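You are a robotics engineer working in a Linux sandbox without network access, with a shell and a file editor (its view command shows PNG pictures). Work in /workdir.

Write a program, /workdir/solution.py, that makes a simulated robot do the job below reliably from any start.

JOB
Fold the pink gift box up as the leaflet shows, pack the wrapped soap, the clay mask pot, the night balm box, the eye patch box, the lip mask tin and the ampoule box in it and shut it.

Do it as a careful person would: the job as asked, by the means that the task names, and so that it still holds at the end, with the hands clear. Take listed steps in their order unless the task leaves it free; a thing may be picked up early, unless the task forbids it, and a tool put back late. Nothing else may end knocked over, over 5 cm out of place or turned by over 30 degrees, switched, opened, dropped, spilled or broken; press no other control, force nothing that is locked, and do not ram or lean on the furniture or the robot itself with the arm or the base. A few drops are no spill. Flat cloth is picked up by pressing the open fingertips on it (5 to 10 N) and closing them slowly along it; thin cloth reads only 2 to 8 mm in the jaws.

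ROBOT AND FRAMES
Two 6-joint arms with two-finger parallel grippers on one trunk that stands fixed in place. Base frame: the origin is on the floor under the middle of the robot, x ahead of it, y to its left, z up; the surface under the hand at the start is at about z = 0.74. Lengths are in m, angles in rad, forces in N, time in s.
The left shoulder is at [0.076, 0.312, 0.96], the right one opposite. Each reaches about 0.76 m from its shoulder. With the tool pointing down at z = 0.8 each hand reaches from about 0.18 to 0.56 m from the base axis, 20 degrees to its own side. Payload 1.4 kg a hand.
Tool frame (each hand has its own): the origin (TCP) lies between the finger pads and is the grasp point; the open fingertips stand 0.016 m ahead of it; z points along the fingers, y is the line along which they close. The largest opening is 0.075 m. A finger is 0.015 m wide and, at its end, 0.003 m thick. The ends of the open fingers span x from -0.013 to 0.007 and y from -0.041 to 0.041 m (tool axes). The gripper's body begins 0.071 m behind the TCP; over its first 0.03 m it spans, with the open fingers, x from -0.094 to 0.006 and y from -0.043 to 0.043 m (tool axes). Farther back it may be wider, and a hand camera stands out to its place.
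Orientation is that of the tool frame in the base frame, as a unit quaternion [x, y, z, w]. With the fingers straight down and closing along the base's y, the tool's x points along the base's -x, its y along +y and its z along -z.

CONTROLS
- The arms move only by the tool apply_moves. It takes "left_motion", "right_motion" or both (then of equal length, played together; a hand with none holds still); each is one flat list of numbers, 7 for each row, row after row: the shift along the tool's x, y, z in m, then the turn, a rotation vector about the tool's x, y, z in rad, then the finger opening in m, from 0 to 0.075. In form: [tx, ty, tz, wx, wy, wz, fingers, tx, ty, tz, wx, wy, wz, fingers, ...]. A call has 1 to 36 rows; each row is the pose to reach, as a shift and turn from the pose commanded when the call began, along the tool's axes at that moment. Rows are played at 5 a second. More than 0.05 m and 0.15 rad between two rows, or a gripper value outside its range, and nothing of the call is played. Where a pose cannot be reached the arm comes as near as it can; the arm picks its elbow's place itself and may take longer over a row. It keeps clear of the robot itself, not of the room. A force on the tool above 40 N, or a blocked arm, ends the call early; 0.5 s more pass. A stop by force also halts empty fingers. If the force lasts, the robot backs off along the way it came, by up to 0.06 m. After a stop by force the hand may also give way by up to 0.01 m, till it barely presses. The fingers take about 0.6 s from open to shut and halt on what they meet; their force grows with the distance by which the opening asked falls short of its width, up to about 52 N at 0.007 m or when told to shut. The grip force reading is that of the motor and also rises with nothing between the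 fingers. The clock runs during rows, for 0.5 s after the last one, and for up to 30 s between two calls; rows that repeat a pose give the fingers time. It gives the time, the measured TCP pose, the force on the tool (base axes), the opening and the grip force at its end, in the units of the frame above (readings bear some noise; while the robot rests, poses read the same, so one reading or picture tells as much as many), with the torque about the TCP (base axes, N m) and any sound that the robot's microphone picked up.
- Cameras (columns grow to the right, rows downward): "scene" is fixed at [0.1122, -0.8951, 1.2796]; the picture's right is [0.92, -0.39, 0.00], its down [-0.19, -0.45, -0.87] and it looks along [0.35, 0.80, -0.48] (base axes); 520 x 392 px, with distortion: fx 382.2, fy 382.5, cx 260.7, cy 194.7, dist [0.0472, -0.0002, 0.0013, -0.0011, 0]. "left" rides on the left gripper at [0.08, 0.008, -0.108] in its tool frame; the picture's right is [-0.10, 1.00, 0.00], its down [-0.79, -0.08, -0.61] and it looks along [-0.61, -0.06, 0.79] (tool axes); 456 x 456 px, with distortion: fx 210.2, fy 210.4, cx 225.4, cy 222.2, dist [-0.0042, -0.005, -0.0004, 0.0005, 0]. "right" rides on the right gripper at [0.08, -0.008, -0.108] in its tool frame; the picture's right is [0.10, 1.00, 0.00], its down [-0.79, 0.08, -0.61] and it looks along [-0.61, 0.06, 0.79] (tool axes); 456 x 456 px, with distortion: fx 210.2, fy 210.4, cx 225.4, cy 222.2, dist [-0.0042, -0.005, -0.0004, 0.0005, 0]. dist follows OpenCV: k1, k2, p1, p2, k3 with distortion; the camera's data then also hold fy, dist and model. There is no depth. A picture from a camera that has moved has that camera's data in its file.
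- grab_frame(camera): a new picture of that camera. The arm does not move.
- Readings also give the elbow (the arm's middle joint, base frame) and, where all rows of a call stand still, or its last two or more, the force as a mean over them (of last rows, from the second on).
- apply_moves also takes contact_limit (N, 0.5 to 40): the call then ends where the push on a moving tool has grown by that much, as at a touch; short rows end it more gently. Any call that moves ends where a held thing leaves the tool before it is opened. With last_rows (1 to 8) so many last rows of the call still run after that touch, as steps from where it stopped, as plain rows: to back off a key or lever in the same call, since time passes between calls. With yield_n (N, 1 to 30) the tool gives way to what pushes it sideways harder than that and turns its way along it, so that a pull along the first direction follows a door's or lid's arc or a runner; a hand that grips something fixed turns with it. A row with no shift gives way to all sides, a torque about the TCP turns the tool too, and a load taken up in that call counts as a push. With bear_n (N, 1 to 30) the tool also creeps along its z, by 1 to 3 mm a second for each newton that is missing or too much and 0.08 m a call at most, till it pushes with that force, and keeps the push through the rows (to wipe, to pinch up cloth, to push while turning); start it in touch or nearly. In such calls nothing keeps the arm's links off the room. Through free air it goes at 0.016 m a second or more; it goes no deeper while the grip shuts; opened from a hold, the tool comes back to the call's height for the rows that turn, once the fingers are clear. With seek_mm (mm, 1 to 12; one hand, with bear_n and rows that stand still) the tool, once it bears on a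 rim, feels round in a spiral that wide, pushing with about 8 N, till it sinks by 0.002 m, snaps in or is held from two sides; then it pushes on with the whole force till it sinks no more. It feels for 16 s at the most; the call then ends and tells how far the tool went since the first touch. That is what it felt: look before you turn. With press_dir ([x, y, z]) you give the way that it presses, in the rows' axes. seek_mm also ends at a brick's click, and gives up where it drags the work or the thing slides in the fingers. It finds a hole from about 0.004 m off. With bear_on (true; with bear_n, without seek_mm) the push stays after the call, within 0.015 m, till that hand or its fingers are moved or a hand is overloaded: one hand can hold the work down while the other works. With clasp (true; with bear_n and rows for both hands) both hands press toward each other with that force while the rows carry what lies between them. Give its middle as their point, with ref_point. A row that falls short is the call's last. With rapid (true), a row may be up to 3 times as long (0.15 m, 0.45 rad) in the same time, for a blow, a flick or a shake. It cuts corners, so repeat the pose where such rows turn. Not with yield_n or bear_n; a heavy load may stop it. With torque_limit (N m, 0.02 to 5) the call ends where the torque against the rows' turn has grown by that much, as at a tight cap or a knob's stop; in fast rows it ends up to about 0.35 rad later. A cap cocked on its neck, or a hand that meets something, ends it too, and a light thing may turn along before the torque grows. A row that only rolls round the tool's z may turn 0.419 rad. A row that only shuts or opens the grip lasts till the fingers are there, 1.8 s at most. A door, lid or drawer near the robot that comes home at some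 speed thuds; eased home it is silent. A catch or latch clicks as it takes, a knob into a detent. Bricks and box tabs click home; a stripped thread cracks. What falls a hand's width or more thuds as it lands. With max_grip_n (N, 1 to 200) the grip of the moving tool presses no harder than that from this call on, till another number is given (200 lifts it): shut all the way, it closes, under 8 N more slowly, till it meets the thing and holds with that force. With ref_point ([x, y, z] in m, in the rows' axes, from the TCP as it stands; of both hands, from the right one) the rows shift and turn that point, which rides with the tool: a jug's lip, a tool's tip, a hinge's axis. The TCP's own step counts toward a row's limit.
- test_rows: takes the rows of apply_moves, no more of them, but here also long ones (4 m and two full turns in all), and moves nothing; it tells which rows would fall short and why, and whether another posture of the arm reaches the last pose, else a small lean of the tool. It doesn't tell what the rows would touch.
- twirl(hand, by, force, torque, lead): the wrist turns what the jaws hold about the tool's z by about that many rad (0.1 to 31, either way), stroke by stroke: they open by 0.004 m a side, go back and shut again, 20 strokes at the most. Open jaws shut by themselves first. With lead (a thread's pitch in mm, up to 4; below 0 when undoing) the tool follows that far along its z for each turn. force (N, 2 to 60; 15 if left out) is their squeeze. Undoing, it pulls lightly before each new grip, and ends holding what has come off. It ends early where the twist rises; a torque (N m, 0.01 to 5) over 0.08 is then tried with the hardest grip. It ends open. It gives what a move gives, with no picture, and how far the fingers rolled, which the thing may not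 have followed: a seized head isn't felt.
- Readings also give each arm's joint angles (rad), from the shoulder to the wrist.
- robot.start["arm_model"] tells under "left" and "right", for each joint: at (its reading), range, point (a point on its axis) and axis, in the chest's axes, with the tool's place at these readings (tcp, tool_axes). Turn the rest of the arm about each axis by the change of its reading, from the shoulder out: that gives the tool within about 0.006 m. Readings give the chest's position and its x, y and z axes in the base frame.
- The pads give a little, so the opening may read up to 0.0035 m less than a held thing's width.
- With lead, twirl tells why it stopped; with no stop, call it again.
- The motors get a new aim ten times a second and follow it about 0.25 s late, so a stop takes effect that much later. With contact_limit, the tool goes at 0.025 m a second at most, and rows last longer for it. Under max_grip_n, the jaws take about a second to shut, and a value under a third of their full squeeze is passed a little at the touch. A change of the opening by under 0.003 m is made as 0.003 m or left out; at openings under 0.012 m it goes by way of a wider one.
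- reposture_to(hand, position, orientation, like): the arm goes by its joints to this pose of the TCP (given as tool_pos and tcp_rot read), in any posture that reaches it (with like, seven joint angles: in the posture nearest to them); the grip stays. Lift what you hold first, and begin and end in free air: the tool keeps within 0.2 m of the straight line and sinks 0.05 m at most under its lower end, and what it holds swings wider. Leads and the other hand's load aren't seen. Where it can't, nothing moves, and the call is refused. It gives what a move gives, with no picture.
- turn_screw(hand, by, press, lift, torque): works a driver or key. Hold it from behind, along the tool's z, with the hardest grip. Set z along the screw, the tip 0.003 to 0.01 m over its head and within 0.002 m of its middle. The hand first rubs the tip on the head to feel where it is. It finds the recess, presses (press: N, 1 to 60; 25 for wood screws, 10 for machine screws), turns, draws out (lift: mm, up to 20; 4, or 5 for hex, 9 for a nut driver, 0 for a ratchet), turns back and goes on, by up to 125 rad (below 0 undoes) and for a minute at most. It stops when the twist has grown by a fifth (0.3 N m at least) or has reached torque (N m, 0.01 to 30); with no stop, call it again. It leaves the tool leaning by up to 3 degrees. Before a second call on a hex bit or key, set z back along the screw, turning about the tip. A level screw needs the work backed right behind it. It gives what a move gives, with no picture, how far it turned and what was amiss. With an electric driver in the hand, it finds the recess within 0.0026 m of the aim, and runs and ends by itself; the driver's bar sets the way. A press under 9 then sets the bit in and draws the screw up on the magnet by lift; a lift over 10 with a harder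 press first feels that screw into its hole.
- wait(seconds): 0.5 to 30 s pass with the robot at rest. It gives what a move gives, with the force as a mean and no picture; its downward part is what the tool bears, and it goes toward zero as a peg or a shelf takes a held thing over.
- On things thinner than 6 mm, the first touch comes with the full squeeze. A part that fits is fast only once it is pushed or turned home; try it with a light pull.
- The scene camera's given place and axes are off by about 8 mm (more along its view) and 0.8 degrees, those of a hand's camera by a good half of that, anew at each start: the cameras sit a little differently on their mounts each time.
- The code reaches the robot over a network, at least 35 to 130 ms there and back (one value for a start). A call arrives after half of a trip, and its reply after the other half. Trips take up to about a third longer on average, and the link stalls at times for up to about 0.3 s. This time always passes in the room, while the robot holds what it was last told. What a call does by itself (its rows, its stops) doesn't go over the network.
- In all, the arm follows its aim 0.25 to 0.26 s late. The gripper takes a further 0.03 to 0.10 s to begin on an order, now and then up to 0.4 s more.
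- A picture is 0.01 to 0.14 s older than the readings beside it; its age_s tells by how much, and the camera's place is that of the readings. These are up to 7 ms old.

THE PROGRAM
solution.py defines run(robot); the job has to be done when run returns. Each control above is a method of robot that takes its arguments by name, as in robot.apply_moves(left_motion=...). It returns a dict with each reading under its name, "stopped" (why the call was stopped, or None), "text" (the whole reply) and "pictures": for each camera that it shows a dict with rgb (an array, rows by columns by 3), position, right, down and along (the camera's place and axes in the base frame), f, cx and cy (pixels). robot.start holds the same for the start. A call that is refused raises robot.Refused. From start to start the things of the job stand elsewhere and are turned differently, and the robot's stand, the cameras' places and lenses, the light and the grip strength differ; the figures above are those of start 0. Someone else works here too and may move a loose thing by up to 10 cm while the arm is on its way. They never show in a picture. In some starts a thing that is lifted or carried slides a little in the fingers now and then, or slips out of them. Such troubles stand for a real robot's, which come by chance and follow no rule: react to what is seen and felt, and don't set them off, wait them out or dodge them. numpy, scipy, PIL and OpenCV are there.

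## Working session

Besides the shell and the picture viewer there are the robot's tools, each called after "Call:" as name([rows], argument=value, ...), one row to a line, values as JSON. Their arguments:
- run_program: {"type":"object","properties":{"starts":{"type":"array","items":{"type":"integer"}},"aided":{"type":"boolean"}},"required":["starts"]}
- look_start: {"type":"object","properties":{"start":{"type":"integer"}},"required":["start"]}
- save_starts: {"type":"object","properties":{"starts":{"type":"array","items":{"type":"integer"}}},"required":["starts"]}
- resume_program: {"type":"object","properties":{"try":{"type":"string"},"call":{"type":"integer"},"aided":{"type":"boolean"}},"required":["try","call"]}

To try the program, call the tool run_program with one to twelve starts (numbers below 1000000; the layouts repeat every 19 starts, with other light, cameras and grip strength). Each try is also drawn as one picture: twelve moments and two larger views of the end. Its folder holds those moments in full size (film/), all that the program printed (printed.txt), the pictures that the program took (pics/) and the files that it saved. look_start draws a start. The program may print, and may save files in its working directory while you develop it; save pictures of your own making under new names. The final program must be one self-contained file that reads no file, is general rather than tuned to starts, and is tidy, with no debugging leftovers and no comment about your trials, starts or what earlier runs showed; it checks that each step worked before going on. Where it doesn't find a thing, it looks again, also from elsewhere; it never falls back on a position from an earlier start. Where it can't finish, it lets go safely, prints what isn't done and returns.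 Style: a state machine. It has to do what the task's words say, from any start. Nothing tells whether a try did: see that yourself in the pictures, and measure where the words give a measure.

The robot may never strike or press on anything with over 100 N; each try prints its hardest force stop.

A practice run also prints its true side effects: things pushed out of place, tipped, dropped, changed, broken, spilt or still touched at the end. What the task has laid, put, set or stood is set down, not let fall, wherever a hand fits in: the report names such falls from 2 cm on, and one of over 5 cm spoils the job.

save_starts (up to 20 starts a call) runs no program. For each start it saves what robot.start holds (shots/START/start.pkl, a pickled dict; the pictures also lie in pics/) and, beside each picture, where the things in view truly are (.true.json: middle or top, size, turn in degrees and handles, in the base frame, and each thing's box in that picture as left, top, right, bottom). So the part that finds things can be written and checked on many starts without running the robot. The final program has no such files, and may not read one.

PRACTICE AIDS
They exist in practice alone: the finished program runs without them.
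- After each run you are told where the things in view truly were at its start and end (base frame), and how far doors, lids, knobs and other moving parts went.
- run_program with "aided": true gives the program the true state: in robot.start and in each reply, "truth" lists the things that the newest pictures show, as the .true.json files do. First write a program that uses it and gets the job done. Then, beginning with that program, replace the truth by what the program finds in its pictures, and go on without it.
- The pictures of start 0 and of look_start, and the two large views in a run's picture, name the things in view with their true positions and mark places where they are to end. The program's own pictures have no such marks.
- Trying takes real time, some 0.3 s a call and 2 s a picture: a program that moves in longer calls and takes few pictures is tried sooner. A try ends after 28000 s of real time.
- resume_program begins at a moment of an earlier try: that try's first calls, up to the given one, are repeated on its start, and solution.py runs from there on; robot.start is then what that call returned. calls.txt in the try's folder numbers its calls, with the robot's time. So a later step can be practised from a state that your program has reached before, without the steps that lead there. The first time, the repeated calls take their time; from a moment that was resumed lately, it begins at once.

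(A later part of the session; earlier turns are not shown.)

```bash
cd /workdir; cat dev/p5_arm.py dev/p5_room.py
```

```text
# ---------------------------------------------------------------- the arms

STIFFNESS = np.array([180.0, 330.0, 160.0, 20.0, 10.0, 10.0])      # of the joints, N m per rad
FLEX = 0.00012                          # m per N that the links give, unseen by the motors
ELBOW_RANGE = (0.6, 2.78)
SLAB = 0.21                             # low down, the hands keep ahead of the robot's base plate
BULK = np.array([[0.08, 0.0, -0.108], [-0.04, 0.05, -0.085], [-0.04, -0.05, -0.085],
                 [-0.09, 0.0, -0.085], [-0.04, 0.0, -0.17]])        # camera, palm and wrist
RADII = np.array([50, 50, 54, 40, 40, 50, 35, 45, 22, 22, 40, 40, 35]) / 1000   # of an arm's balls
LIMBS = ([0, 2], [2, 5], [5, 6, 7], [6, 7, 12], [6, 10, 11])        # the balls that hang together
AROUND = np.array([unit(way) for way in itertools.product((-1, 0, 1), repeat=3) if any(way)])


def arms_apart(first, second):
    """The least gap between one arm's balls at some poses and the other's at some others.
    Axes of the second before that of its poses are kept."""
    between = cdist(second.reshape(-1, 3), first.reshape(-1, 3)) - np.tile(RADII, len(first))
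    return (between.min(1).reshape(second.shape[:-1]) - RADII).min((-2, -1))


def touches(poses, width, points, margin):
    """Whether a hand at any of some poses comes that near to any of some points."""
    poses = np.reshape(poses, (-1, 4, 4))
    x, y, z = np.moveaxis((points - poses[:, None, :3, 3]) @ poses[:, :3, :3], -1, 0)
    back, aside = TIP[2] - z, np.abs(y) - width / 2
    finger = ((back > -margin) & (x < 0.007 + margin) & (x > -0.004 - 0.9 * back - 1.3 * margin)
              & (x > -0.06 - margin) & (aside > -margin)
              & (aside < np.interp(back, [0, 0.03, 0.066], [0.003, 0.006, 0.021]) + margin))
    palm = ((np.abs(back - 0.11) < 0.03 + margin) & (np.abs(x + 0.04) < 0.055 + margin)
            & (np.abs(y) < 0.052 + margin))
    camera = np.hypot(np.hypot(x - np.clip(x, 0, 0.08), y), back - 0.124) < 0.035 + margin
    wrist = (back > 0.11) & (np.hypot(x + 0.035, y) < 0.042 + margin)
    return bool((finger | palm | camera | wrist).any())


class Trouble(Exception):
    """A step can't be done as it was planned."""


class Halt(Trouble):
    """The robot didn't play a move to its end."""


class Slip(Halt):
    """What the fingers held has left them."""


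class Arm:
    """Moves one hand along true tool poses."""

    def __init__(self, rig, hand):
        self.rig, self.hand = rig, hand
        self.kin = Kinematics(rig.robot.start, hand)
        self.aim = self.kin.home            # commanded pose, as the motors see it
        self.width = OPEN                   # commanded opening
        self.goal = self.kin.home           # true pose that was last asked for
        self.trim = np.zeros(3)             # makes up for the joints' friction and sag
        self.mounts = []                    # fits of how the camera sits on the hand

    def get(self, name):
        return self.rig.reading[f"{self.hand}_{name}"]

    def joints(self):
        return np.array(self.get("joint angles"))[Kinematics.JOINTS]

    def read_pose(self):
        return pose(Rotation.from_quat(self.get("tcp_rot")).as_matrix(), self.get("tool_pos"))

    def error(self, q):
        """Twist from the pose that the motors tell to the true one."""
        return self.rig.estimate.arm_error(self.hand, self.kin.jacobian(q))

    def tool(self):
        T = self.read_pose()
        return twisted(T, self.error(self.joints()), T[:3, 3])

    def view(self, picture):
        """A picture of this hand's camera, placed as well as the fingers in it tell."""
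        tool, width = self.read_pose(), self.get("gripper_width")
        if len(self.mounts) < 16:
            self.mounts.append(fit_mount(picture, tool, width))
        best = sorted(self.mounts, key=lambda fit: -fit[1])[:len(self.mounts) // 2 + 1]
        view = View(picture, self.hand)
        seat = inverse(tool) @ view.pose
        view.pose = view.given = tool @ twisted(seat, np.median([twist for twist, _ in best], 0),
                                                seat[:3, 3])
        view.pivot, view.gain = tool[:3, 3], Estimate.arm_gain(self.kin.jacobian(self.joints()))
        hide_fingers(view, tool, width)
        view.hide(carry(tool, [[0.007, y, z] for y in (-0.2, 0.2) for z in (-0.055, -0.13)]), 4)
        return view

    def hide(self, view):
        """Leave the arm out of a picture from elsewhere."""
        hide_fingers(view, self.tool(), self.get("gripper_width"))
        hulls = self.kin.balls(self.tool())[:, None] + 0.9 * RADII[:, None, None] * AROUND
        for limb in LIMBS:
            view.hide(hulls[limb].reshape(-1, 3), 1)

    def reaches(self, poses, spare=0.0):
        """Whether the arm can take a pose, or each of an array of them, with room to spare."""
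        poses, error = np.asarray(poses), self.rig.estimate.mean[ERRORS[self.hand]]
        q = self.kin.solve(poses - pose(p=error[6:]) + np.eye(4)) - error[:6]
        low, high = self.kin.range.T
        bulk = poses[..., :3, :3] @ BULK.T + poses[..., :3, 3:]
        clear = (bulk[..., 0, :] > SLAB + spare) | (bulk[..., 2, :] > TABLE + 0.17)
        return ((np.minimum(q - low, high - q).min(-1) > 0.08 + 5 * spare) & clear.all(-1)
                & (q[..., 2] > ELBOW_RANGE[0] + 16 * spare) & (q[..., 2] < ELBOW_RANGE[1] - 6 * spare)
                & (bulk[..., 2, :].min(-1) > TABLE + 0.035) & (poses[..., 0, 3] > SLAB - 0.03))

    def effort(self, poses):
        """How far the joints have to go to each pose."""
        return np.abs((self.kin.solve(poses) - self.joints()) * [2, 2, 2, 1, 1, 0.5]).sum(-1)

    def pressing(self, T, point, force):
        """The pose to ask for so that the tool stands at T while a force acts on it at a point."""
        q = self.kin.solve(T)
        give = self.kin.jacobian(q).T @ np.r_[force, np.cross(point - T[:3, 3], force)] / STIFFNESS
        return self.kin.forward(q - give) @ inverse(self.kin.forward(q)) @ T

    def touch(self, T, force=7.0):
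        """Come down to about a pose, till the fingers stand on what is there."""
        self.move(shifted(T, 0.011 * UP), hold=1)
        self.settle()
        free = self.get("force")[2]
        for depth in np.arange(-0.001, 0.012, 0.002):
            self.move(shifted(T, -depth * UP), step=0.006)
            if self.get("force")[2] - free > force:
                break

    def feel(self, point, height):
        """A point of the hand stands on something that high: learn from it how the arm is off."""
        T, gain = self.tool(), Estimate.arm_gain(self.kin.jacobian(self.joints()))
        point = carry(T, point)
        miss = height - point[2] - FLEX * (self.get("force")[2] - 2)
        if abs(miss) < 0.008:
            slopes = gain[2] + np.cross(point - T[:3, 3], UP) @ gain[3:]
            self.rig.estimate.learn(self.hand, slopes, miss, 0.001)
            self.goal = self.tool() @ inverse(T) @ self.goal

    def bear(self, T, point, force):
        """Come down to about a pose, and press with that force on a point under the fingers."""
        self.touch(T, 5.0)
        sunk = (self.tool()[2, 3] - T[2, 3]) * UP
        self.move(self.pressing(shifted(T, sunk), point + sunk, force * UP), step=0.005, hold=1)
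        for _ in range(3):
            if self.keep(None, force):
                break
            self.move(hold=1)

    def keep(self, T, force):
        """While pressing down, trim the aim towards that force and towards the place of a pose.
        It tells whether the force was right already."""
        softness = (self.kin.jacobian(self.joints())[2] ** 2 / STIFFNESS).sum() + FLEX
        missing = force + 2 - self.get("force")[2]          # the joints' friction reads as 2 N
        self.trim = self.trim - UP * np.clip(0.4 * missing * softness, -0.003, 0.003)
        if T is not None:
            miss = (T[:3, 3] - self.tool()[:3, 3]) * [1, 1, 0]
            self.trim = self.trim + np.clip(0.7 * miss, -0.008, 0.008)
        return abs(missing) < 4.5

    def move(self, *path, width=None, step=0.04, turn_step=0.13, hold=0, **options):
        """Go through poses, each given alone or with a finger opening."""
        self.width = self.width if width is None else width
        rows = []
        before, opening = self.aim, self.width
        for item in path or [self.goal]:
            self.goal, self.width = item if isinstance(item, tuple) else (item, self.width)
            after = self.motor_pose(self.goal)
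            count = max(1, math.ceil(max(np.array(apart(before, after)) / [step, turn_step])))
            rows += [(blend(before, after, t), opening + t * (self.width - opening))
                     for t in np.arange(1, count + 1) / count]
            before, opening = after, self.width
        rows += rows[-1:] * hold
        for first in range(0, len(rows), 36):
            self.play(rows[first:first + 36], options)

    def motor_pose(self, T):
        return twisted(T, np.r_[self.trim, 0, 0, 0] - self.error(self.kin.solve(T)), T[:3, 3])

    def motion(self, rows):
        back, flat = inverse(self.aim), []
        for T, width in rows:
            D = back @ T
            flat += [*D[:3, 3], *rot_log(D[:3, :3]), min(max(width, 0.0), OPEN)]
        return {self.hand + "_motion": [float(x) for x in flat]}

    def play(self, rows, options):
        self.rig.call("apply_moves", **self.motion(rows), **options)
        self.aim = rows[-1][0]
        stopped = self.rig.reading["stopped"]
        if stopped or "out of reach" in self.rig.reading["text"]:
            for arm in self.rig.arms.values() if stopped else [self]:
                arm.resume()
            kind = Slip if "left the tool" in (stopped or "") else Halt
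            raise kind(f"the {self.hand} hand was stopped: {stopped or 'out of reach'}")

    def resume(self):
        """After a stop the command is where the hand has got to."""
        self.aim, self.goal, self.trim = self.read_pose(), self.tool(), np.zeros(3)

    def settle(self, within=0.0015):
        """In free air, take out what the tool is off its goal."""
        for _ in range(2):
            miss = self.goal[:3, 3] - self.tool()[:3, 3]
            if np.linalg.norm(miss) > 0.02:
                goal = self.goal
                self.resume()
                self.move(goal, hold=1)
            elif np.linalg.norm(miss) > within:
                self.trim = self.trim + 0.8 * miss
                self.move(hold=1)

    def route(self, T, since=None):
        """The way to a pose by the joints, no lower than its lower end where that can be."""
        since = self.goal if since is None else since
        start, end = self.kin.solve([since, T])
        lowest, path = min(since[2, 3], T[2, 3]), []
        for t in np.linspace(0, 1, int(np.abs(end - start).max() / 0.11) + 2)[1:]:
            between = self.kin.forward(start + t * (end - start))
            raised = shifted(between, UP * max(0.0, lowest - between[2, 3]))
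            path.append(raised if self.reaches(raised) else between)
        return path

    def travel(self, T, width=None):
        self.trim = np.zeros(3)
        self.move(*self.route(T), width=width, step=0.048, turn_step=0.145, hold=1)

    @property
    def berth(self):
        """Where the hand waits, over its own base."""
        side = np.sign(self.kin.base[1])
        return tool_at([0.26, 0.38 * side, TABLE + 0.2], axes(-UP, [-1.0, 0.0, 0.0]))

    def lift_off(self):
        """Stop pressing down, without dragging what is under the fingers."""
        here = self.tool()
        self.trim = np.zeros(3)
        self.move(shifted(here, 0.003 * UP), shifted(here, 0.015 * UP), step=0.008)

    def lifted(self, T, height):
        """A pose straight over another, or over it and in where the arm is too short, with the tip
        at least that high."""
        way = max(TABLE + height - carry(T, TIP)[2], 0.0) * UP
        inward = unit((self.kin.base - T[:3, 3]) * [1, 1, 0])
        poses = [shifted(T, way + k * inward) for k in np.arange(0, 0.1, 0.01)]
        good = self.reaches(poses)
        return poses[int(np.argmax(good))] if way.any() and good.any() else T

    def rise(self, height):
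        T = self.lifted(self.goal, height)
        if T is not self.goal:
            self.move(T)

    @property
    def other(self):
        return self.rig.right if self is self.rig.left else self.rig.left

    def gap(self, poses):
        """How near the arm comes to the other one at some poses."""
        return arms_apart(self.kin.balls(poses), self.other.kin.balls([self.other.goal]))

    def free_to(self, T):
        """Whether the hand can rise and go to a pose without coming near the other arm."""
        over = self.lifted(self.goal, 0.1)
        return self.gap([over] + self.route(T, over)) > min(0.012, self.gap([self.goal]) - 0.002)

    def back_out(self):
        """Take a short step that the robot allows: up, back along the fingers, and away from the
        other arm."""
        low = carry(self.goal, TIP)[2] < TABLE + 0.1
        wanted = unit(1.5 * UP - self.goal[:3, 2] if low else (self.berth - self.goal)[:3, 3] + 0.01 * UP)
        ways = np.vstack([wanted, AROUND[AROUND[:, 2] > -0.1 * (not low) - 0.01]])
        poses = np.array([shifted(self.goal, 0.035 * way) for way in ways])
        merit = ways @ wanted + self.reaches(poses) + [40 * min(self.gap([T]), 0.02) for T in poses]
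        for T in poses[np.argsort(-merit)]:
            rows = self.motion([(self.motor_pose(T), self.width)])
            if "fall short" not in self.rig.call("test_rows", **rows)["text"]:
                return self.move(T, step=0.02)


# ---------------------------------------------------------------- the table

CELL = 0.005
GRID = np.stack(np.meshgrid(np.arange(0.0, 1.0, CELL), np.arange(-1.0, 0.7, CELL), [TABLE],
                            indexing="ij"), -1)[:, :, 0]


def cells(points):
    return ((np.asarray(points)[..., :2] - GRID[0, 0, :2]) / CELL).round().astype(np.int32)


def opened(mask, size):
    return cv2.morphologyEx(mask.astype(np.uint8), cv2.MORPH_OPEN, np.ones((size, size), np.uint8))


def distances(mask):
    """For each cell of the table's map, how far it is from the nearest cell outside a mask."""
    return cv2.distanceTransform(mask.astype(np.uint8), cv2.DIST_L2, 5) * CELL


class Room:
    """A map of where the table bears the box, and of what is in its way."""

    def __init__(self, view, box):
        """From a picture of the whole table, whose colour is that round the box."""
        pixels, card = view.project(GRID), np.zeros(GRID.shape[:2], np.uint8)
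        for polygon in np.split(cells(box.corners())[:, ::-1], CORNER_SPLITS):
            cv2.fillConvexPoly(card, polygon, 1)
        tint, light = view.read(view.tint, pixels), view.read(view.light, pixels)
        off = distances(card == 0)
        ring = (off > 0.015) & (off < 0.1) & (light > 2) & (GRID[..., 0] > box.x - 0.05)
        odd = np.linalg.norm(tint - np.median(tint[ring], 0), axis=-1)
        dark = np.median(light[ring]) - light
        wood = opened((odd < 0.08) & (dark < 0.6), 5)
        labels = cv2.connectedComponents(wood | (off < 0.025))[1]
        wood &= labels == labels[tuple(cells([box.x, box.y]))]
        table = cv2.fillConvexPoly(np.zeros_like(card), cv2.convexHull(cv2.findNonZero(wood)), 1)
        self.inside = distances(table) - CELL
        things = opened((odd > 0.15) & (off > 0.015) & (self.inside > 0.02), 3)
        things = cv2.morphologyEx(things, cv2.MORPH_CLOSE, np.ones((9, 9), np.uint8))
        self.clear = distances((things == 0) & (GRID[..., 0] > SLAB - 0.055))

    @staticmethod
    def least(field, T, points):
        """The least value of a map under some points, for each of some motions."""
        where = T[:, :2, :3] @ np.asarray(points).T + T[:, :2, 3:] - GRID[0, 0, :2, None]
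        i, j = np.clip((where / CELL).round().astype(int), 0,
                       np.array(field.shape)[:, None] - 1).swapaxes(0, 1)
        return field[i, j].min(1)

    def bears(self, T, points, spare):
        return self.least(self.inside, T, points) > spare if len(points) else True

    def spots(self, points):
        """Poses on the table for putting a small thing down, clear of some more points."""
        free = GRID[::4, ::4][(np.minimum(self.inside, self.clear - 0.015) > 0.045)[::4, ::4]]
        free = free[np.linalg.norm(free[:, None, :2] - points[::3, :2], axis=-1).min(1) > 0.07]
        return places(free[:, :1], free[:, 1:2], np.radians(np.arange(0, 360, 20))).reshape(
            -1, 4, 4) @ pose(p=TABLE * UP)

    def leeway(self, model, T):
        """How far the box stays from other things, for each of some places of it."""
        corners = model.corners()
        return self.least(self.clear, T, np.vstack([corners, (corners + np.roll(corners, 1, 0)) / 2]))

    def passable(self, model, now, shifts):
        """Which shifts of x, y and yaw keep the box on the table and clear of other things."""
        good = np.ones(len(shifts), bool)
        for measure, least in ((lambda T: self.least(self.inside, T, [[0, 0, 0], [0, -0.1, 0]]), 0.05),
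                               (lambda T: self.leeway(model, T), 0.014)):
            least = min(least, measure(places(*now)[None])[0])
            for t in (1.0, 0.66, 0.33):
                good[good] = measure(places(*(now + t * shifts[good]).T)) >= least
        return good
```

```bash
cd /workdir; cat dev/p6_rig.py
```

```text
# ---------------------------------------------------------------- looking and making room

SPOTS = (("lid", -0.2), ("floor", -0.04), ("floor", 0.04), ("front", 0.1), ("inner", 0.165))
TIPS = ((0, 0), (18, 0), (34, 0), (-20, 0), (0, 18), (0, -18), (0, 34), (0, -34), (25, 25), (25, -25))
GAZE = np.array([0.024, 0.0, 0.156])    # middle of what a hand's camera sees best, tool frame


def heading(degrees):
    return np.array([math.cos(math.radians(degrees)), math.sin(math.radians(degrees)), 0.0])


def upright(degrees, tip_forward=0.0, tip_aside=0.0):
    """Fingers down with the camera side towards a heading, or tipped away from the camera,
    or to its side."""
    return axes(-UP, heading(degrees)) @ rot_exp(np.radians([tip_aside, -tip_forward, 0.0]))


def places(x, y, yaw):
    """Motions on the table, as an array of poses."""
    x, y, yaw = np.broadcast_arrays(x, y, yaw)
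    T = np.tile(np.eye(4), x.shape + (1, 1))
    T[..., 0, 0], T[..., 0, 1], T[..., 0, 3] = np.cos(yaw), -np.sin(yaw), x
    T[..., 1, 0], T[..., 1, 1], T[..., 1, 3] = np.sin(yaw), np.cos(yaw), y
    return T


class Way:
    """A way of doing a step: the arm, its farthest poses for the box at the origin, what speaks
    against it, and whatever else the step needs."""
    elbow = 0.0                         # how far the elbow has to be bent at the first pose
    own = beside = slice(None)          # the poses of its own and of the other arm that meet

    def __init__(self, arm, poses, cost=0.0, **details):
        self.arm, self.poses, self.cost = arm, np.array(poses), cost
        self.__dict__.update(details)

    def reached(self, T, spare):
        """For each of some places of the box, whether the arm reaches all of the poses."""
        good = self.arm.kin.solve(T @ self.poses[0])[:, 2] > self.elbow + 8 * spare
        for target in self.poses:
            good[good] = self.arm.reaches(T[good] @ target, spare)
        return good

    def price(self, T):
        return self.cost + 0.3 * self.arm.effort(T @ self.poses[0])


class Rig:
    """The robot with its newest reading, and what it knows of the box and the table."""

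    def __init__(self, robot):
        self.robot, self.reading, self.heard = robot, dict(robot.start), ""
        self.estimate, self.room = Estimate(), None
        self.unseen = None                  # the arm and the stroke whose outcome isn't seen yet
        self.tries, self.dice = collections.Counter(), np.random.default_rng(0)
        self.arms = {hand: Arm(self, hand) for hand in HANDS}
        self.left, self.right = self.arms.values()

    def call(self, name, **arguments):
        reply = getattr(self.robot, name)(**arguments)
        self.reading, self.heard = self.reading | reply, self.heard + (reply.get("heard") or "")
        return reply

    def picture(self, camera):
        return self.call("grab_frame", camera=camera)["pictures"][camera]

    @property
    def box(self):
        return self.estimate.box

    @property
    def place(self):
        """Motion from the box at the origin to where it stands."""
        return places(*self.estimate.mean[:3])

    @property
    def model(self):
        """The box as it is folded now, at the origin."""
        return self.box.moved(0, 0, 0)

    def view(self, camera):
        picture = self.picture(camera)
        view = View(picture) if camera == "scene" else self.arms[camera].view(picture)
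        view.correct(view.gain @ self.estimate.mean[ERRORS[camera]])
        for hand in set(HANDS) - {camera}:
            self.arms[hand].hide(view)
        return view

    def face(self, arm, point, avoid=None):
        """Bring a hand's camera over a point, or as near to that as it gets."""
        inward = unit((arm.kin.base - point) * [1, 1, 0])
        ways = [(degrees, tip, back) for degrees in range(0, 360, 15) for tip in (0, 15, 30)
                for back in (0, 0.05, 0.1, 0.15, -0.05)]
        poses = np.array([tool_at(point + back * inward, upright(degrees, tip), GAZE)
                          for degrees, tip, back in ways])
        cost = arm.effort(poses) + [0.02 * tip + 20 * abs(back) for _, tip, back in ways]
        if avoid is not None:
            cost += 5 * np.maximum(poses[:, :3, 0] @ avoid[:3, 0], 0)
        self.reach(arm, poses[np.argmin(cost + 100 * ~arm.reaches(poses))])

    def look(self, arm, at=(0.0, 0.0), groups=()):
        """Look at the box from over a point of it, and from elsewhere if that doesn't do."""
        self.estimate.loosen(0.01, *CREASES)
        if abs(arm.other.goal[1, 3] - self.box.y) < 0.3:
            self.park(arm.other)
        for attempt in range(4):
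            self.face(arm, carry(self.box.frame(), [*at, 0.0]), arm.goal if attempt else None)
            views = [self.view(arm.hand), self.view("scene")]
            if attempt > 1:
                self.estimate.find(views[1])
            if self.estimate.update(views, groups):
                return
            self.estimate.disturb(0.02)
        raise Trouble("the box isn't seen as expected")

    def glance(self, arm):
        """From where a hand is about to work, make sure of where the box stands."""
        before = self.place
        self.estimate.disturb(0.004)
        seen = self.estimate.update([self.view(arm.hand), self.view("scene")])
        shift, angle = apart(before, self.place)
        if not seen or shift > 0.02 or angle > 0.15:
            raise Trouble("the box isn't where it was")

    def review(self):
        """See what the last stroke has done."""
        if self.unseen:
            arm, stroke = self.unseen
            self.estimate.disturb(0.008)
            self.estimate.loosen(0.07, *[name for name in CREASES if any(
                self.estimate.angle(crease) > 5 for crease in lineage(name)[:-1])])
            self.look(arm, stroke.watched, stroke.outcomes)
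            self.unseen = None

    def holds(self, spots=SPOTS, later=(), width=0.0):
        """The ways to press on the box with the fingertips, where it lies on the table, clear
        of its panels as they are now and as they will be folded later."""
        model, found = self.model, []
        rims, frames = np.vstack([model.folded(f).rims() for f in ({}, *later)]), model.frames()
        tips = [tip for tip in TIPS if not (width and tip[1])]
        for (name, v), u in itertools.product(spots, (0.0, -0.05, 0.05)):
            if carry(frames[name], [u, v, 0.0])[2] > TABLE + 0.006:
                continue
            point = np.array([u, v, TABLE + CARD])
            for degrees, tip in itertools.product(range(0, 360, 20), tips):
                T = tool_at(point, upright(degrees, *tip))
                if not touches([shifted(T, k * UP) for k in (0, 0.02, 0.04)], width, rims, 0.009):
                    asked = shifted(T, -0.04 * T[:3, 2] * [1, 1, 0])    # as the wrist gives way
                    found += [Way(arm, [T, shifted(T, 0.08 * UP), asked], point=point, width=width,
                                  cost=0.06 * math.hypot(*tip) + 10 * abs(u), own=slice(0, 3, 2))
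                              for arm in self.arms.values()]
        return found

    @staticmethod
    def team(ways, helps, T, spare, limit):
        """For a place of the box, the best of some ways of doing a step and the best of each group
        of ways for the other hand to help, if less than a limit speaks against the whole."""
        best, helpers = None, {}
        for way in sorted(ways, key=lambda way: way.cost):
            price, team, other = way.price(T), [way], way.arm.other
            for n, group in enumerate(helps):
                if price >= limit:
                    break
                if (other, n) not in helpers:
                    poses = T @ np.array([each.poses for each in group])
                    good = np.array([each.arm is other for each in group])
                    good[good] = other.reaches(poses[good], spare).all(1)
                    helpers[other, n] = ([*itertools.compress(group, good)],
                                         other.kin.balls(poses[good, group[0].own]))
                group, balls = helpers[other, n]
                if not group:
                    price = np.inf
                    break
                gaps = arms_apart(way.arm.kin.balls(T @ way.poses[group[0].beside]), balls)
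                costs = np.where(gaps > 0.006 + spare / 2, 250 * np.maximum(0.03 - gaps, 0)
                                 + [each.cost for each in group], np.inf)
                price, team = price + costs.min(), team + [group[int(np.argmin(costs))]]
            if price < limit:
                limit, best = price, team
        return limit, best

    def choose(self, ways, helps, footing, goals, fares, spare, limit=np.inf):
        """Of some places of the box, in the order of what it costs to get there, the best one for
        a step: what speaks against it, the place, and the ways to work there."""
        T, best = places(*goals.T), (limit, None, None)
        able = (np.array([way.reached(T, spare) for way in ways]) & self.room.bears(T, footing, spare)
                & (self.room.leeway(self.model, T) > 0.008 + spare))
        found = 0
        for k in np.flatnonzero(able.any(0))[:400]:
            if fares[k] + 2 > best[0] or found > 60:
                break
            price, team = self.team([*itertools.compress(ways, able[:, k])], helps, T[k], spare,
                                    best[0] - fares[k])
            best = (price + fares[k], goals[k], team) if team else best
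            found += best[0] < np.inf
        return best

    def station(self, ways, helps=(), footing=(), unrest=0.0):
        """See to it that the box stands where one of some ways of doing a step is in reach,
        together with one way of each group of helps, and with the points of footing over the
        table; unrest speaks against its present place. It gives the best ways, or None."""
        for _ in range(5 if ways and all(helps) else 0):
            now = self.estimate.mean[:3].copy()
            price, _, team = min((self.choose(ways, helps, footing, now[None], [unrest + fare], spare)
                                  for spare, fare in ((0.008, 0), (0.0, 3))), key=lambda best: best[0])
            for spare, step in ((0.016, 0.03), (0.008, 0.02), (0.003, 0.013)):
                shifts = np.array(np.meshgrid(*[step * scale * np.arange(-count, count + 1) for
                                                scale, count in ((1, 9), (1.5, 8), (8, 5))]))
                shifts = shifts.reshape(3, -1).T
                fares = 3 + 15 * np.linalg.norm(shifts * [1, 1, 0.2], axis=1)
                order = np.argsort(fares)[1:]
                order = order[fares[order] + 2 < price]
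                order = order[self.room.passable(self.model, now, shifts[order])]
                goal = self.choose(ways, helps, footing, now + shifts[order], fares[order], spare,
                                   price)[1]
                if goal is not None:
                    break
            if goal is None:
                return team
            self.slide(goal)
            unrest = 0.0
        return None

    def fly(self, arm, T, width=OPEN, height=0.1):
        """Bring a hand to a pose in free air, as high as it takes to pass over the box."""
        rims = self.box.rims()
        for height in np.arange(height, 0.24, 0.04):
            since, over = arm.lifted(arm.goal, height), arm.lifted(T, height)
            if not touches(arm.route(over, since)[1:-1] or [over], OPEN, rims, 0.015):
                break
        arm.rise(height)
        arm.travel(over, width)
        if over is not T:
            arm.move(T)

    def park(self, arm):
        """Bring a hand to where it waits, and the other one too if that is in its way."""
        if arm.free_to(arm.berth):
            self.fly(arm, arm.berth)
        else:
            self.withdraw()

    def withdraw(self):
        """Bring both hands to where they wait, from wherever they are."""
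        for arm in [self.left, self.right] * 8:
            if apart(arm.goal, arm.berth)[0] > 0.001:
                with contextlib.suppress(Halt):
                    if carry(arm.goal, TIP)[2] > TABLE + 0.08 and arm.free_to(arm.berth):
                        self.fly(arm, arm.berth)
                        continue
                with contextlib.suppress(Halt):
                    arm.back_out()

    def clear_for(self, arm, poses):
        """Take the other hand out of the way of one that is to go to some poses."""
        over = [arm.lifted(T, 0.1) for T in (arm.goal, poses[0])]
        if arm.gap(over + arm.route(poses[0]) + list(poses)) < 0.025:
            self.park(arm.other)

    def reach(self, arm, T, width=OPEN):
        """Bring a hand to a pose over the box."""
        self.clear_for(arm, [T])
        self.fly(arm, T, width, 0.07)

    def join(self, arm, T, width):
        """Bring a hand to a pose over the box, round the other one, which holds the box."""
        arm.rise(0.1)
        enough = min(0.015, arm.gap([T]) - 0.002, arm.gap([arm.goal]) - 0.002)
        away = unit((arm.kin.base - arm.other.kin.base) + (T - arm.other.goal)[:3, 3] * [3, 3, 0])
        shifts = [far * turn(UP, angle) @ away + up * UP for far in (0.06, 0.12, 0.18)
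                  for up in (0.02, 0.08) for angle in (0.0, 0.8, -0.8)]
        detours = [[]] + [[shifted(T, way)] for way in shifts] + [
            [shifted(arm.goal, way), shifted(T, way)] for way in shifts] + [[arm.berth]]
        for stops in detours:
            legs = zip([*stops, T], [arm.goal, *stops])
            if all(arm.reaches(end) and arm.gap(arm.route(end, since)) > enough
                   for end, since in legs):
                break
        for stop in (*stops, T):
            arm.travel(stop, width)

    def pin(self, hold, force=12.0):
        """Press the box on the table, or take it by a side."""
        arm, (T, over) = hold.arm, self.place @ hold.poses[:2]
        if hold.point is None:
            self.reach(arm, over, 0.04)
            arm.move(T, step=0.02, hold=1)
            arm.settle(0.003)
            arm.move(width=0, hold=2, max_grip_n=20)
        else:
            self.reach(arm, over, hold.width)
            arm.bear(T, carry(self.place, hold.point), force)
            if T[2, 2] < -0.99:
                arm.feel(TIP, TABLE + CARD)

    def unpin(self, hold):
        if hold.point is None:
            hold.arm.move(width=0.04, hold=1, max_grip_n=200)
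        else:
            hold.arm.lift_off()
        over = shifted(hold.arm.goal, 0.065 * UP)
        if hold.arm.gap([over]) > 0.008:
            hold.arm.move(over)
        else:
            self.withdraw()

    def let_go(self):
        """After a mishap, open both hands a little and bring them back to where they wait."""
        for arm in self.arms.values():
            arm.resume()
            with contextlib.suppress(Halt):
                arm.move(width=min(arm.get("gripper_width") + 0.02, OPEN), hold=2, max_grip_n=200)
        self.withdraw()

    def handles(self, later=()):
        """The ways to take the box by a side that stands, clear of its other panels as they are
        now and as they will be folded later."""
        model, found = self.model, []
        for name in ("near", "far"):
            angle = math.degrees(model.folds[name])
            own = [panel for panel in PANELS if name in lineage(panel)]
            rims = np.vstack([model.folded(folds).rims(*own) for folds in ({}, *later)])
            for side, pitch, along in itertools.product(
                    (1, -1) if angle > 70 else (), (0, 18, -18, 35, -35), (0.0, 0.025, -0.025)):
                crease = Crease(model, name, along)
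                T = tool_at(crease.at(crease.length - 0.02, angle), crease.grip(angle, side, pitch))
                poses = [T, shifted(T, 0.07 * UP)]
                if (not touches(poses, 0.04, rims, 0.009)
                        and along * (T[:3, 0] @ crease.axis) > -0.001):
                    found += [Way(arm, poses, 0.03 * abs(pitch) + 10 * abs(along), point=None)
                              for arm in self.arms.values()]
        return found

    def slide(self, goal):
        """Move the box on the table, as far towards a goal as one hand gets."""
        now = self.estimate.mean[:3].copy()
        stops = np.linspace(now, goal, int(np.linalg.norm((goal - now) * [1, 1, 0.2]) / 0.012) + 2)
        path, handles = places(*stops.T), self.handles()
        ways = handles or self.holds([("floor", 0.0), ("lid", -0.17)], width=OPEN)
        counts = [np.cumprod(way.reached(path, 0.0)).sum() for way in ways]
        count, way = max(zip(counts, ways), key=lambda item: (item[0], -item[1].price(path[0])))
        if count < 2:
            raise Trouble("the box is out of reach")
        self.clear_for(way.arm, path[[0, count // 2, count - 1]] @ way.poses[1])
        (self.haul if handles else self.drag)(way, path[:count])
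        self.estimate.mean[:3] = stops[count - 1]
        self.estimate.disturb(0.015)
        self.look(way.arm)

    def haul(self, handle, path):
        """Move the box by a side."""
        self.pin(handle)
        handle.arm.move(*path @ shifted(handle.poses[0], 0.002 * UP), hold=1)
        handle.arm.settle(0.003)
        self.unpin(handle)

    def drag(self, hold, path):
        """Move the box with the open fingertips pressed on it."""
        arm, point, T = hold.arm, hold.point, hold.poses[0]
        self.pin(hold, 13.0)
        friction = -4 * unit((path[-1] - path[0])[:3, 3])
        for part in np.array_split(path, len(path) // 8 + 1):
            arm.move(*[arm.pressing(P @ T, carry(P, point), 13 * UP + friction) for P in part])
            arm.keep(part[-1] @ T, 13)
        for _ in range(3):
            if apart(path[-1] @ T, arm.tool())[0] > 0.006:
                arm.move(hold=1)
                arm.keep(path[-1] @ T, 13)
        arm.lift_off()
```

```bash
cd /workdir; cat dev/p7_fold.py
```

```text
# ---------------------------------------------------------------- strokes

PAD = 0.003                             # thickness of a fingertip
SQUEEZE = 10.0                          # N with which it holds the edge
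PRESS = 19.0                            # N with which the claw stands on the card


def raised(box, name):
    """The angle at which a panel's edge stands over its crease."""
    return math.degrees(box.folds[name] + (box.folds["top"] if name == "inner" else 0))


def edge_crease(box, name, between_ears):
    """A panel's crease, at the place where a hand takes its edge."""
    return Crease(box, name, between_ears if name == "inner"
                  else -0.015 * PANELS[name].axis[1] * ("wing" in name))


def kinds_of(leans, pitches):
    """Ways to hold a hand at a crease and what speaks against them: its side, lean and pitch."""
    return {(side, lean, pitch): 0.2 * abs(lean - leans[0]) + 0.1 * abs(pitch)
            for side in (1, -1) for lean in leans for pitch in pitches}


class Stroke:
    """A hand's work on the box. hover gives the pose and the opening from which it begins, poses
    its farthest poses, and play does it. Afterwards the box is looked at from over the watched
    point, where each group of outcomes lists the ways that some creases may stand."""
    footing = [(0.0, 0.0, 0.0)]         # points that have to be over the table
    elbow = 0.0

    def expect(self, name, low, high):
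        """The stroke leaves a crease between two angles."""
        panel = PANELS[name]
        self.watched = panel.hinge[:2] * [0.33, 0.85]
        self.outcomes = [choices(3.0, **{name: (low, high)})]


def perform(rig, plan, kinds, pins=None, aids=None, arms=None):
    """Make the best of some kinds of a stroke that plan gives for a box and a kind. Meanwhile the
    other hand holds the box down by one of the pins, and helps by one of the aids, if any are
    given. It tells whether there was room for that."""
    strokes = {kind: plan(rig.model, *kind) for kind in kinds}
    ways = [Way(arm, stroke.poses(), kinds[kind], kind=kind, elbow=stroke.elbow)
            for kind, stroke in strokes.items() for arm in arms or rig.arms.values()]
    groups, stroke = [group for group in (pins, aids) if group is not None], strokes[ways[0].kind]
    deed = (type(stroke).__name__, *stroke.outcomes[0][0])
    for way in itertools.chain(ways, *groups):          # what has failed is tried in other ways
        way.cost += min(2 * rig.tries[deed], 8) * rig.dice.random()
    team = rig.station(ways, groups, stroke.footing, 1.5 * rig.tries[deed])
    rig.tries[deed] += 1
    if not team:
        return False
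    way, *helps = team
    arm, stroke = way.arm, plan(rig.box, *way.kind)
    rig.unseen = arm, stroke
    if pins:
        rig.pin(helps[0], 15.0)
        rig.join(arm, *stroke.hover())
    else:
        rig.clear_for(arm, rig.place @ way.poses)
        rig.reach(arm, *stroke.hover())
    rig.glance(arm)
    plan(rig.box, *way.kind).play(arm, *helps[1 if pins else 0:])
    if pins:
        rig.unpin(helps[0])
    return True


class Claw(Stroke):
    """The hand as a claw for a panel that lies flat: one fingertip stands on the card inside the
    crease, and the other takes the panel's edge by friction and brings it up as the hand rolls."""

    def __init__(self, box, name, side, pitch, roll, elbow):
        self.crease = edge_crease(box, name, side * (0.025 + 0.001 * pitch))
        self.side, self.pitch, self.roll, self.elbow = side, pitch, roll, elbow
        self.inset, self.flat = OPEN - self.crease.length - 0.009, raised(box, name) < 5
        self.footing = [self.crease.at(-0.03, 0), self.crease.at(self.crease.length + 0.015, 0)]
        self.expect(name, 0, raised(box, name) + 40)

    def sole(self, width, share):
        """A point between the inner fingertip (share 0) and the outer one (1), tool frame."""
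        return np.array([0.0015 - 0.0055 * np.sign(self.pitch),
                         self.side * (width / 2 + PAD) * (1 - 2 * share), 0.016])

    def pose(self, roll, width=OPEN, share=0.0, place=None):
        if place is None:
            place = self.crease.at(-self.inset - PAD, 0)
        return tool_at(place, self.crease.grip(90 + roll, self.side, self.pitch),
                       self.sole(width, share))

    def hover(self):
        return shifted(self.pose(0), 0.07 * UP), OPEN

    def poses(self):
        return [self.pose(0), self.hover()[0], self.pose(self.roll, 0.06)]

    def press(self, arm, rolls, share, opening=None, force=PRESS, **options):
        """Roll about the point that the hand stands on, wherever that has got to."""
        now = arm.get("gripper_width")
        place = carry(arm.tool(), self.sole(now, share))
        arm.move(*[arm.pressing(self.pose(roll, opening or now, share, place), place, force * UP)
                   for roll in rolls], turn_step=0.149, **options)
        arm.keep(None, force)

    def bite(self, arm):
        """Close till the fingers stall on the edge."""
        for over in (-0.002, -0.006, -0.01):
            arm.move(width=self.inset + self.crease.length + over, hold=2, max_grip_n=25)
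            if arm.get("grip_force") > 9:
                break

    def play(self, arm):
        last = max(r for r in range(self.roll, 49) if r == self.roll or arm.reaches(self.pose(r, 0.06)))
        inward = unit((arm.kin.base - self.crease.point) * [1, 1, 0])
        roll = (-1.0 if self.flat else 1.7) + inward @ self.crease.out      # the arm gives way
        arm.touch(self.pose(roll))
        arm.trim = np.zeros(3)
        self.press(arm, [roll], 0.4 * self.flat)
        arm.feel(self.sole(OPEN, 0), TABLE + CARD)
        self.bite(arm)
        with contextlib.suppress(Slip):
            self.press(arm, [roll + 6], 0, width=self.crease.length - 0.002, max_grip_n=SQUEEZE)
            self.press(arm, np.linspace(roll + 6, last, 7)[1:], 0)
        down = arm.tool()[:3, 2]
        roll = math.degrees(math.atan2(down @ self.crease.out, -down[2]))
        arm.width = arm.get("gripper_width")
        self.press(arm, [roll], 0, OPEN, 8, width=OPEN, max_grip_n=200)
        arm.trim, place = np.zeros(3), carry(arm.tool(), self.sole(OPEN, 0))
        arm.move(self.pose(roll, place=place + 0.012 * UP), self.pose(0, place=place + 0.08 * UP),
                 step=0.02)


def claw_up(rig, name):
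    """Bring a flat panel's edge off the table, with as long a roll as there is room for."""
    return perform(rig, lambda box, *kind: Claw(box, name, *kind),
                   {(side, pitch, roll, elbow): cost + (pitch < 0) + 6 * (side < 0)
                    for roll, elbow, cost in ((40, 1.15, 0), (31, 1.05, 3), (26, 0.85, 9))
                    for pitch in (8, -8) for side in (1, -1)}, arms=[rig.right])


class Pinch(Stroke):
    """The hand holds a panel by its faces, over its edge, and swings it about the crease."""
    LIFT = 0.005                        # the crease is held a little off the table

    def __init__(self, box, name, side, pitch, last):
        self.crease, self.angle = edge_crease(box, name, 0.0), raised(box, name)
        self.side, self.pitch, self.last = side, pitch, last
        self.first = float(np.clip(52 + self.angle, 55, max(self.angle, 90)))
        edge = self.crease.at(self.crease.length, self.angle)
        room = (edge[2] - TABLE - 0.003) / self.crease.way(self.first)[2]
        self.depth = min(room - 0.006 * abs(math.sin(math.radians(pitch))), 0.02)
        self.footing = [self.crease.at(-0.02, 0)]
        self.expect(name, 0, 100)

    def pose(self, angle, lift=0.0, aside=0.0):
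        """With the panel's edge between the fingers, at an angle of the panel."""
        R = self.crease.grip(max(angle, self.first), self.side, self.pitch)
        edge = self.crease.at(self.crease.length, angle) + lift * UP
        return tool_at(edge - self.depth * self.crease.way(max(angle, self.first))
                       + aside * R[:, 1] * self.side, R)

    def approach(self):
        """Over the edge and round it, with the outer finger just clear of it."""
        T = self.pose(self.angle, aside=0.008)
        ends = carry(T, [[x, y, TIP[2]] for x in (-0.004, 0.007) for y in (-0.025, 0.025)])
        T = shifted(T, UP * max(TABLE + 0.003 - ends[:, 2].min(), 0.0))
        return [shifted(T, 0.075 * UP), shifted(T, 0.015 * UP - 0.012 * T[:3, 2]), T]

    def hover(self):
        return self.approach()[0], 0.044

    def poses(self):
        return self.approach() + [self.pose(a, self.LIFT)
                                  for a in np.linspace(self.first, self.last, 5)]

    def play(self, arm):
        _, near, T = self.approach()
        arm.move(near, hold=1)
        arm.settle()
        arm.move(T, step=0.01)
        arm.move((self.pose(self.angle), 0.012), step=0.004)
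        arm.move(width=0, hold=2, max_grip_n=12)
        angles = np.linspace(self.angle, self.last, int(abs(self.last - self.angle) / 8) + 2)
        arm.move(*[self.pose(a, self.LIFT * min(k / 3, 1)) for k, a in enumerate(angles)][1:],
                 hold=2, max_grip_n=35)
        rest = max(0.53 * self.last + 3, self.first)
        arm.move(*[self.pose(a, 0.5 * self.LIFT) for a in np.linspace(self.last, rest, 8)[1:]])
        arm.move(width=0.04, hold=1, max_grip_n=200)
        arm.move(shifted(arm.goal, 0.04 * self.crease.way(rest)))


def swing_up(rig, name, *lasts):
    """Pinch a panel whose edge is off the table and fold it to the first of some angles that
    there is room for."""
    return perform(rig, lambda box, *kind: Pinch(box, name, *kind),
                   {(side, pitch, last): 0.2 * abs(pitch) + 5 * k for k, last in enumerate(lasts)
                    for side in (1, -1) for pitch in (0, 15, -15, 28, -28)}, arms=[rig.right])


class Clamp(Stroke):
    """One fingertip stands on the card behind a panel that is up, and the other one lays the
    panel down flat towards it."""
    RADIUS = 0.027                      # of the place where the outer fingertip pushes

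    def __init__(self, box, name, side, pitch):
        self.crease, self.side, self.pitch = edge_crease(box, name, 0.0), side, pitch
        self.inset = self.crease.length + 0.005
        self.place = self.crease.at(-self.inset - PAD, 0)
        self.footing = [self.place]
        self.expect(name, 20, 110)

    def pose(self, roll, width, place):
        sole = [0.0015 - 0.0055 * np.sign(self.pitch), self.side * (width / 2 + PAD), TIP[2]]
        return tool_at(place, self.crease.grip(90 + roll, self.side, self.pitch), sole), width

    def at(self, angle, place):
        """With the outer fingertip on the panel at an angle of it."""
        out, up, _ = self.RADIUS * heading(angle) + [self.inset, 0, 0]
        return self.pose(math.degrees(math.atan2(up, out)), math.hypot(out, up), place)

    def poses(self):
        T = self.pose(7, OPEN, self.place)[0]
        return [shifted(T, 0.014 * self.crease.out + z * UP) for z in (0.08, 0.011)] + [T] + [
            self.at(angle, self.place)[0] for angle in (90, 125, 180)]

    def hover(self):
        return self.poses()[0], OPEN

    def play(self, arm):
        over, beside, T = self.poses()[:3]
        arm.move(beside, step=0.025)
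        arm.bear(T, self.place, 10.0)
        place = self.place + (arm.tool()[2, 3] - T[2, 3]) * UP
        rows = [self.pose(20, OPEN, place)] + [self.at(a, place) for a in range(60, 186, 8)]
        path = [(arm.pressing(T, place, 10 * UP), width) for T, width in rows]
        arm.move(*path, hold=4, max_grip_n=15)
        arm.move(*path[::-1], max_grip_n=200)
        arm.lift_off()
        arm.move(over)


def clamp_down(rig, name):
    return perform(rig, lambda box, *kind: Clamp(box, name, *kind),
                   {(side, pitch): 0.1 * abs(pitch) for side in (1, -1)
                    for pitch in (0, 12, -12, 24, -24)}, arms=[rig.right])


class Scoop(Stroke):
    """The pad of one open finger takes a panel's edge, which is off the table, and carries it round
    the crease; past the upright, the fingertip presses the panel down."""

    def __init__(self, box, name, side, lean, pitch):
        self.crease = edge_crease(box, name, side * (0.012 + 0.0005 * pitch))
        self.side, self.axes = side, self.crease.grip(90 - lean, side, pitch)
        self.first, self.last = raised(box, name), 168 if name == "inner" else 172
        self.depth = min(self.crease.at(self.crease.length, self.first)[2] - TABLE - 0.004, 0.012)
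        self.expect(name, 0, 110)
        self.outcomes += [choices(5.0, **{ear: (-25, 10)}) for ear, panel in PANELS.items()
                          if panel.parent == name and abs(box.folds[ear]) < 0.5]

    def pose(self, angle, push=0.0):
        crease = self.crease
        depth = np.interp(angle, [self.first, max(70, self.first + 1)], [self.depth, 0.012])
        return tool_at(crease.at(crease.length, angle) - depth * crease.way(max(angle, 90))
                       - push * crease.out, self.axes, [0.0015, -self.side * OPEN / 2, TIP[2]])

    def approach(self):
        return [shifted(self.pose(self.first, -0.012), z * UP) for z in (0.075, 0.006, 0.0)]

    def hover(self):
        return self.approach()[0], OPEN

    def path(self, last):
        angles = np.linspace(self.first, last, int((last - self.first) / 7) + 2)
        pushes = np.interp(angles, [30, 60, 120, 160], [0.014, 0.008, 0.006, 0.0])
        return list(map(self.pose, angles, pushes))

    def retreat(self, last):
        """Let the panel come back to where it stays."""
        return [*map(self.pose, np.linspace(last, 88, 9)[1:]), self.pose(88, -0.006),
                shifted(self.pose(88, -0.006), 0.05 * UP)]

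    def poses(self):
        return self.approach()[::2] + self.path(self.last)[::-5] + self.retreat(self.last)[-1:]

    def play(self, arm):
        _, near, down = self.approach()
        arm.move(near, step=0.025, hold=1)
        arm.settle()
        arm.move(down, self.path(150)[0], step=0.01, hold=1)
        arm.move(*self.path(150))
        for angle in np.linspace(150, self.last, 6)[1:]:
            arm.move(self.pose(angle))
            if arm.get("force")[2] > 20:
                break
        arm.move(hold=6)
        arm.move(*self.retreat(angle))


def scoop_side(rig, name):
    return perform(rig, lambda box, *kind: Scoop(box, name, *kind), kinds_of((15, 7), (0, 15, -15)),
                   rig.holds(later=[{name: math.radians(a)} for a in (90, 125, 172)]))
```

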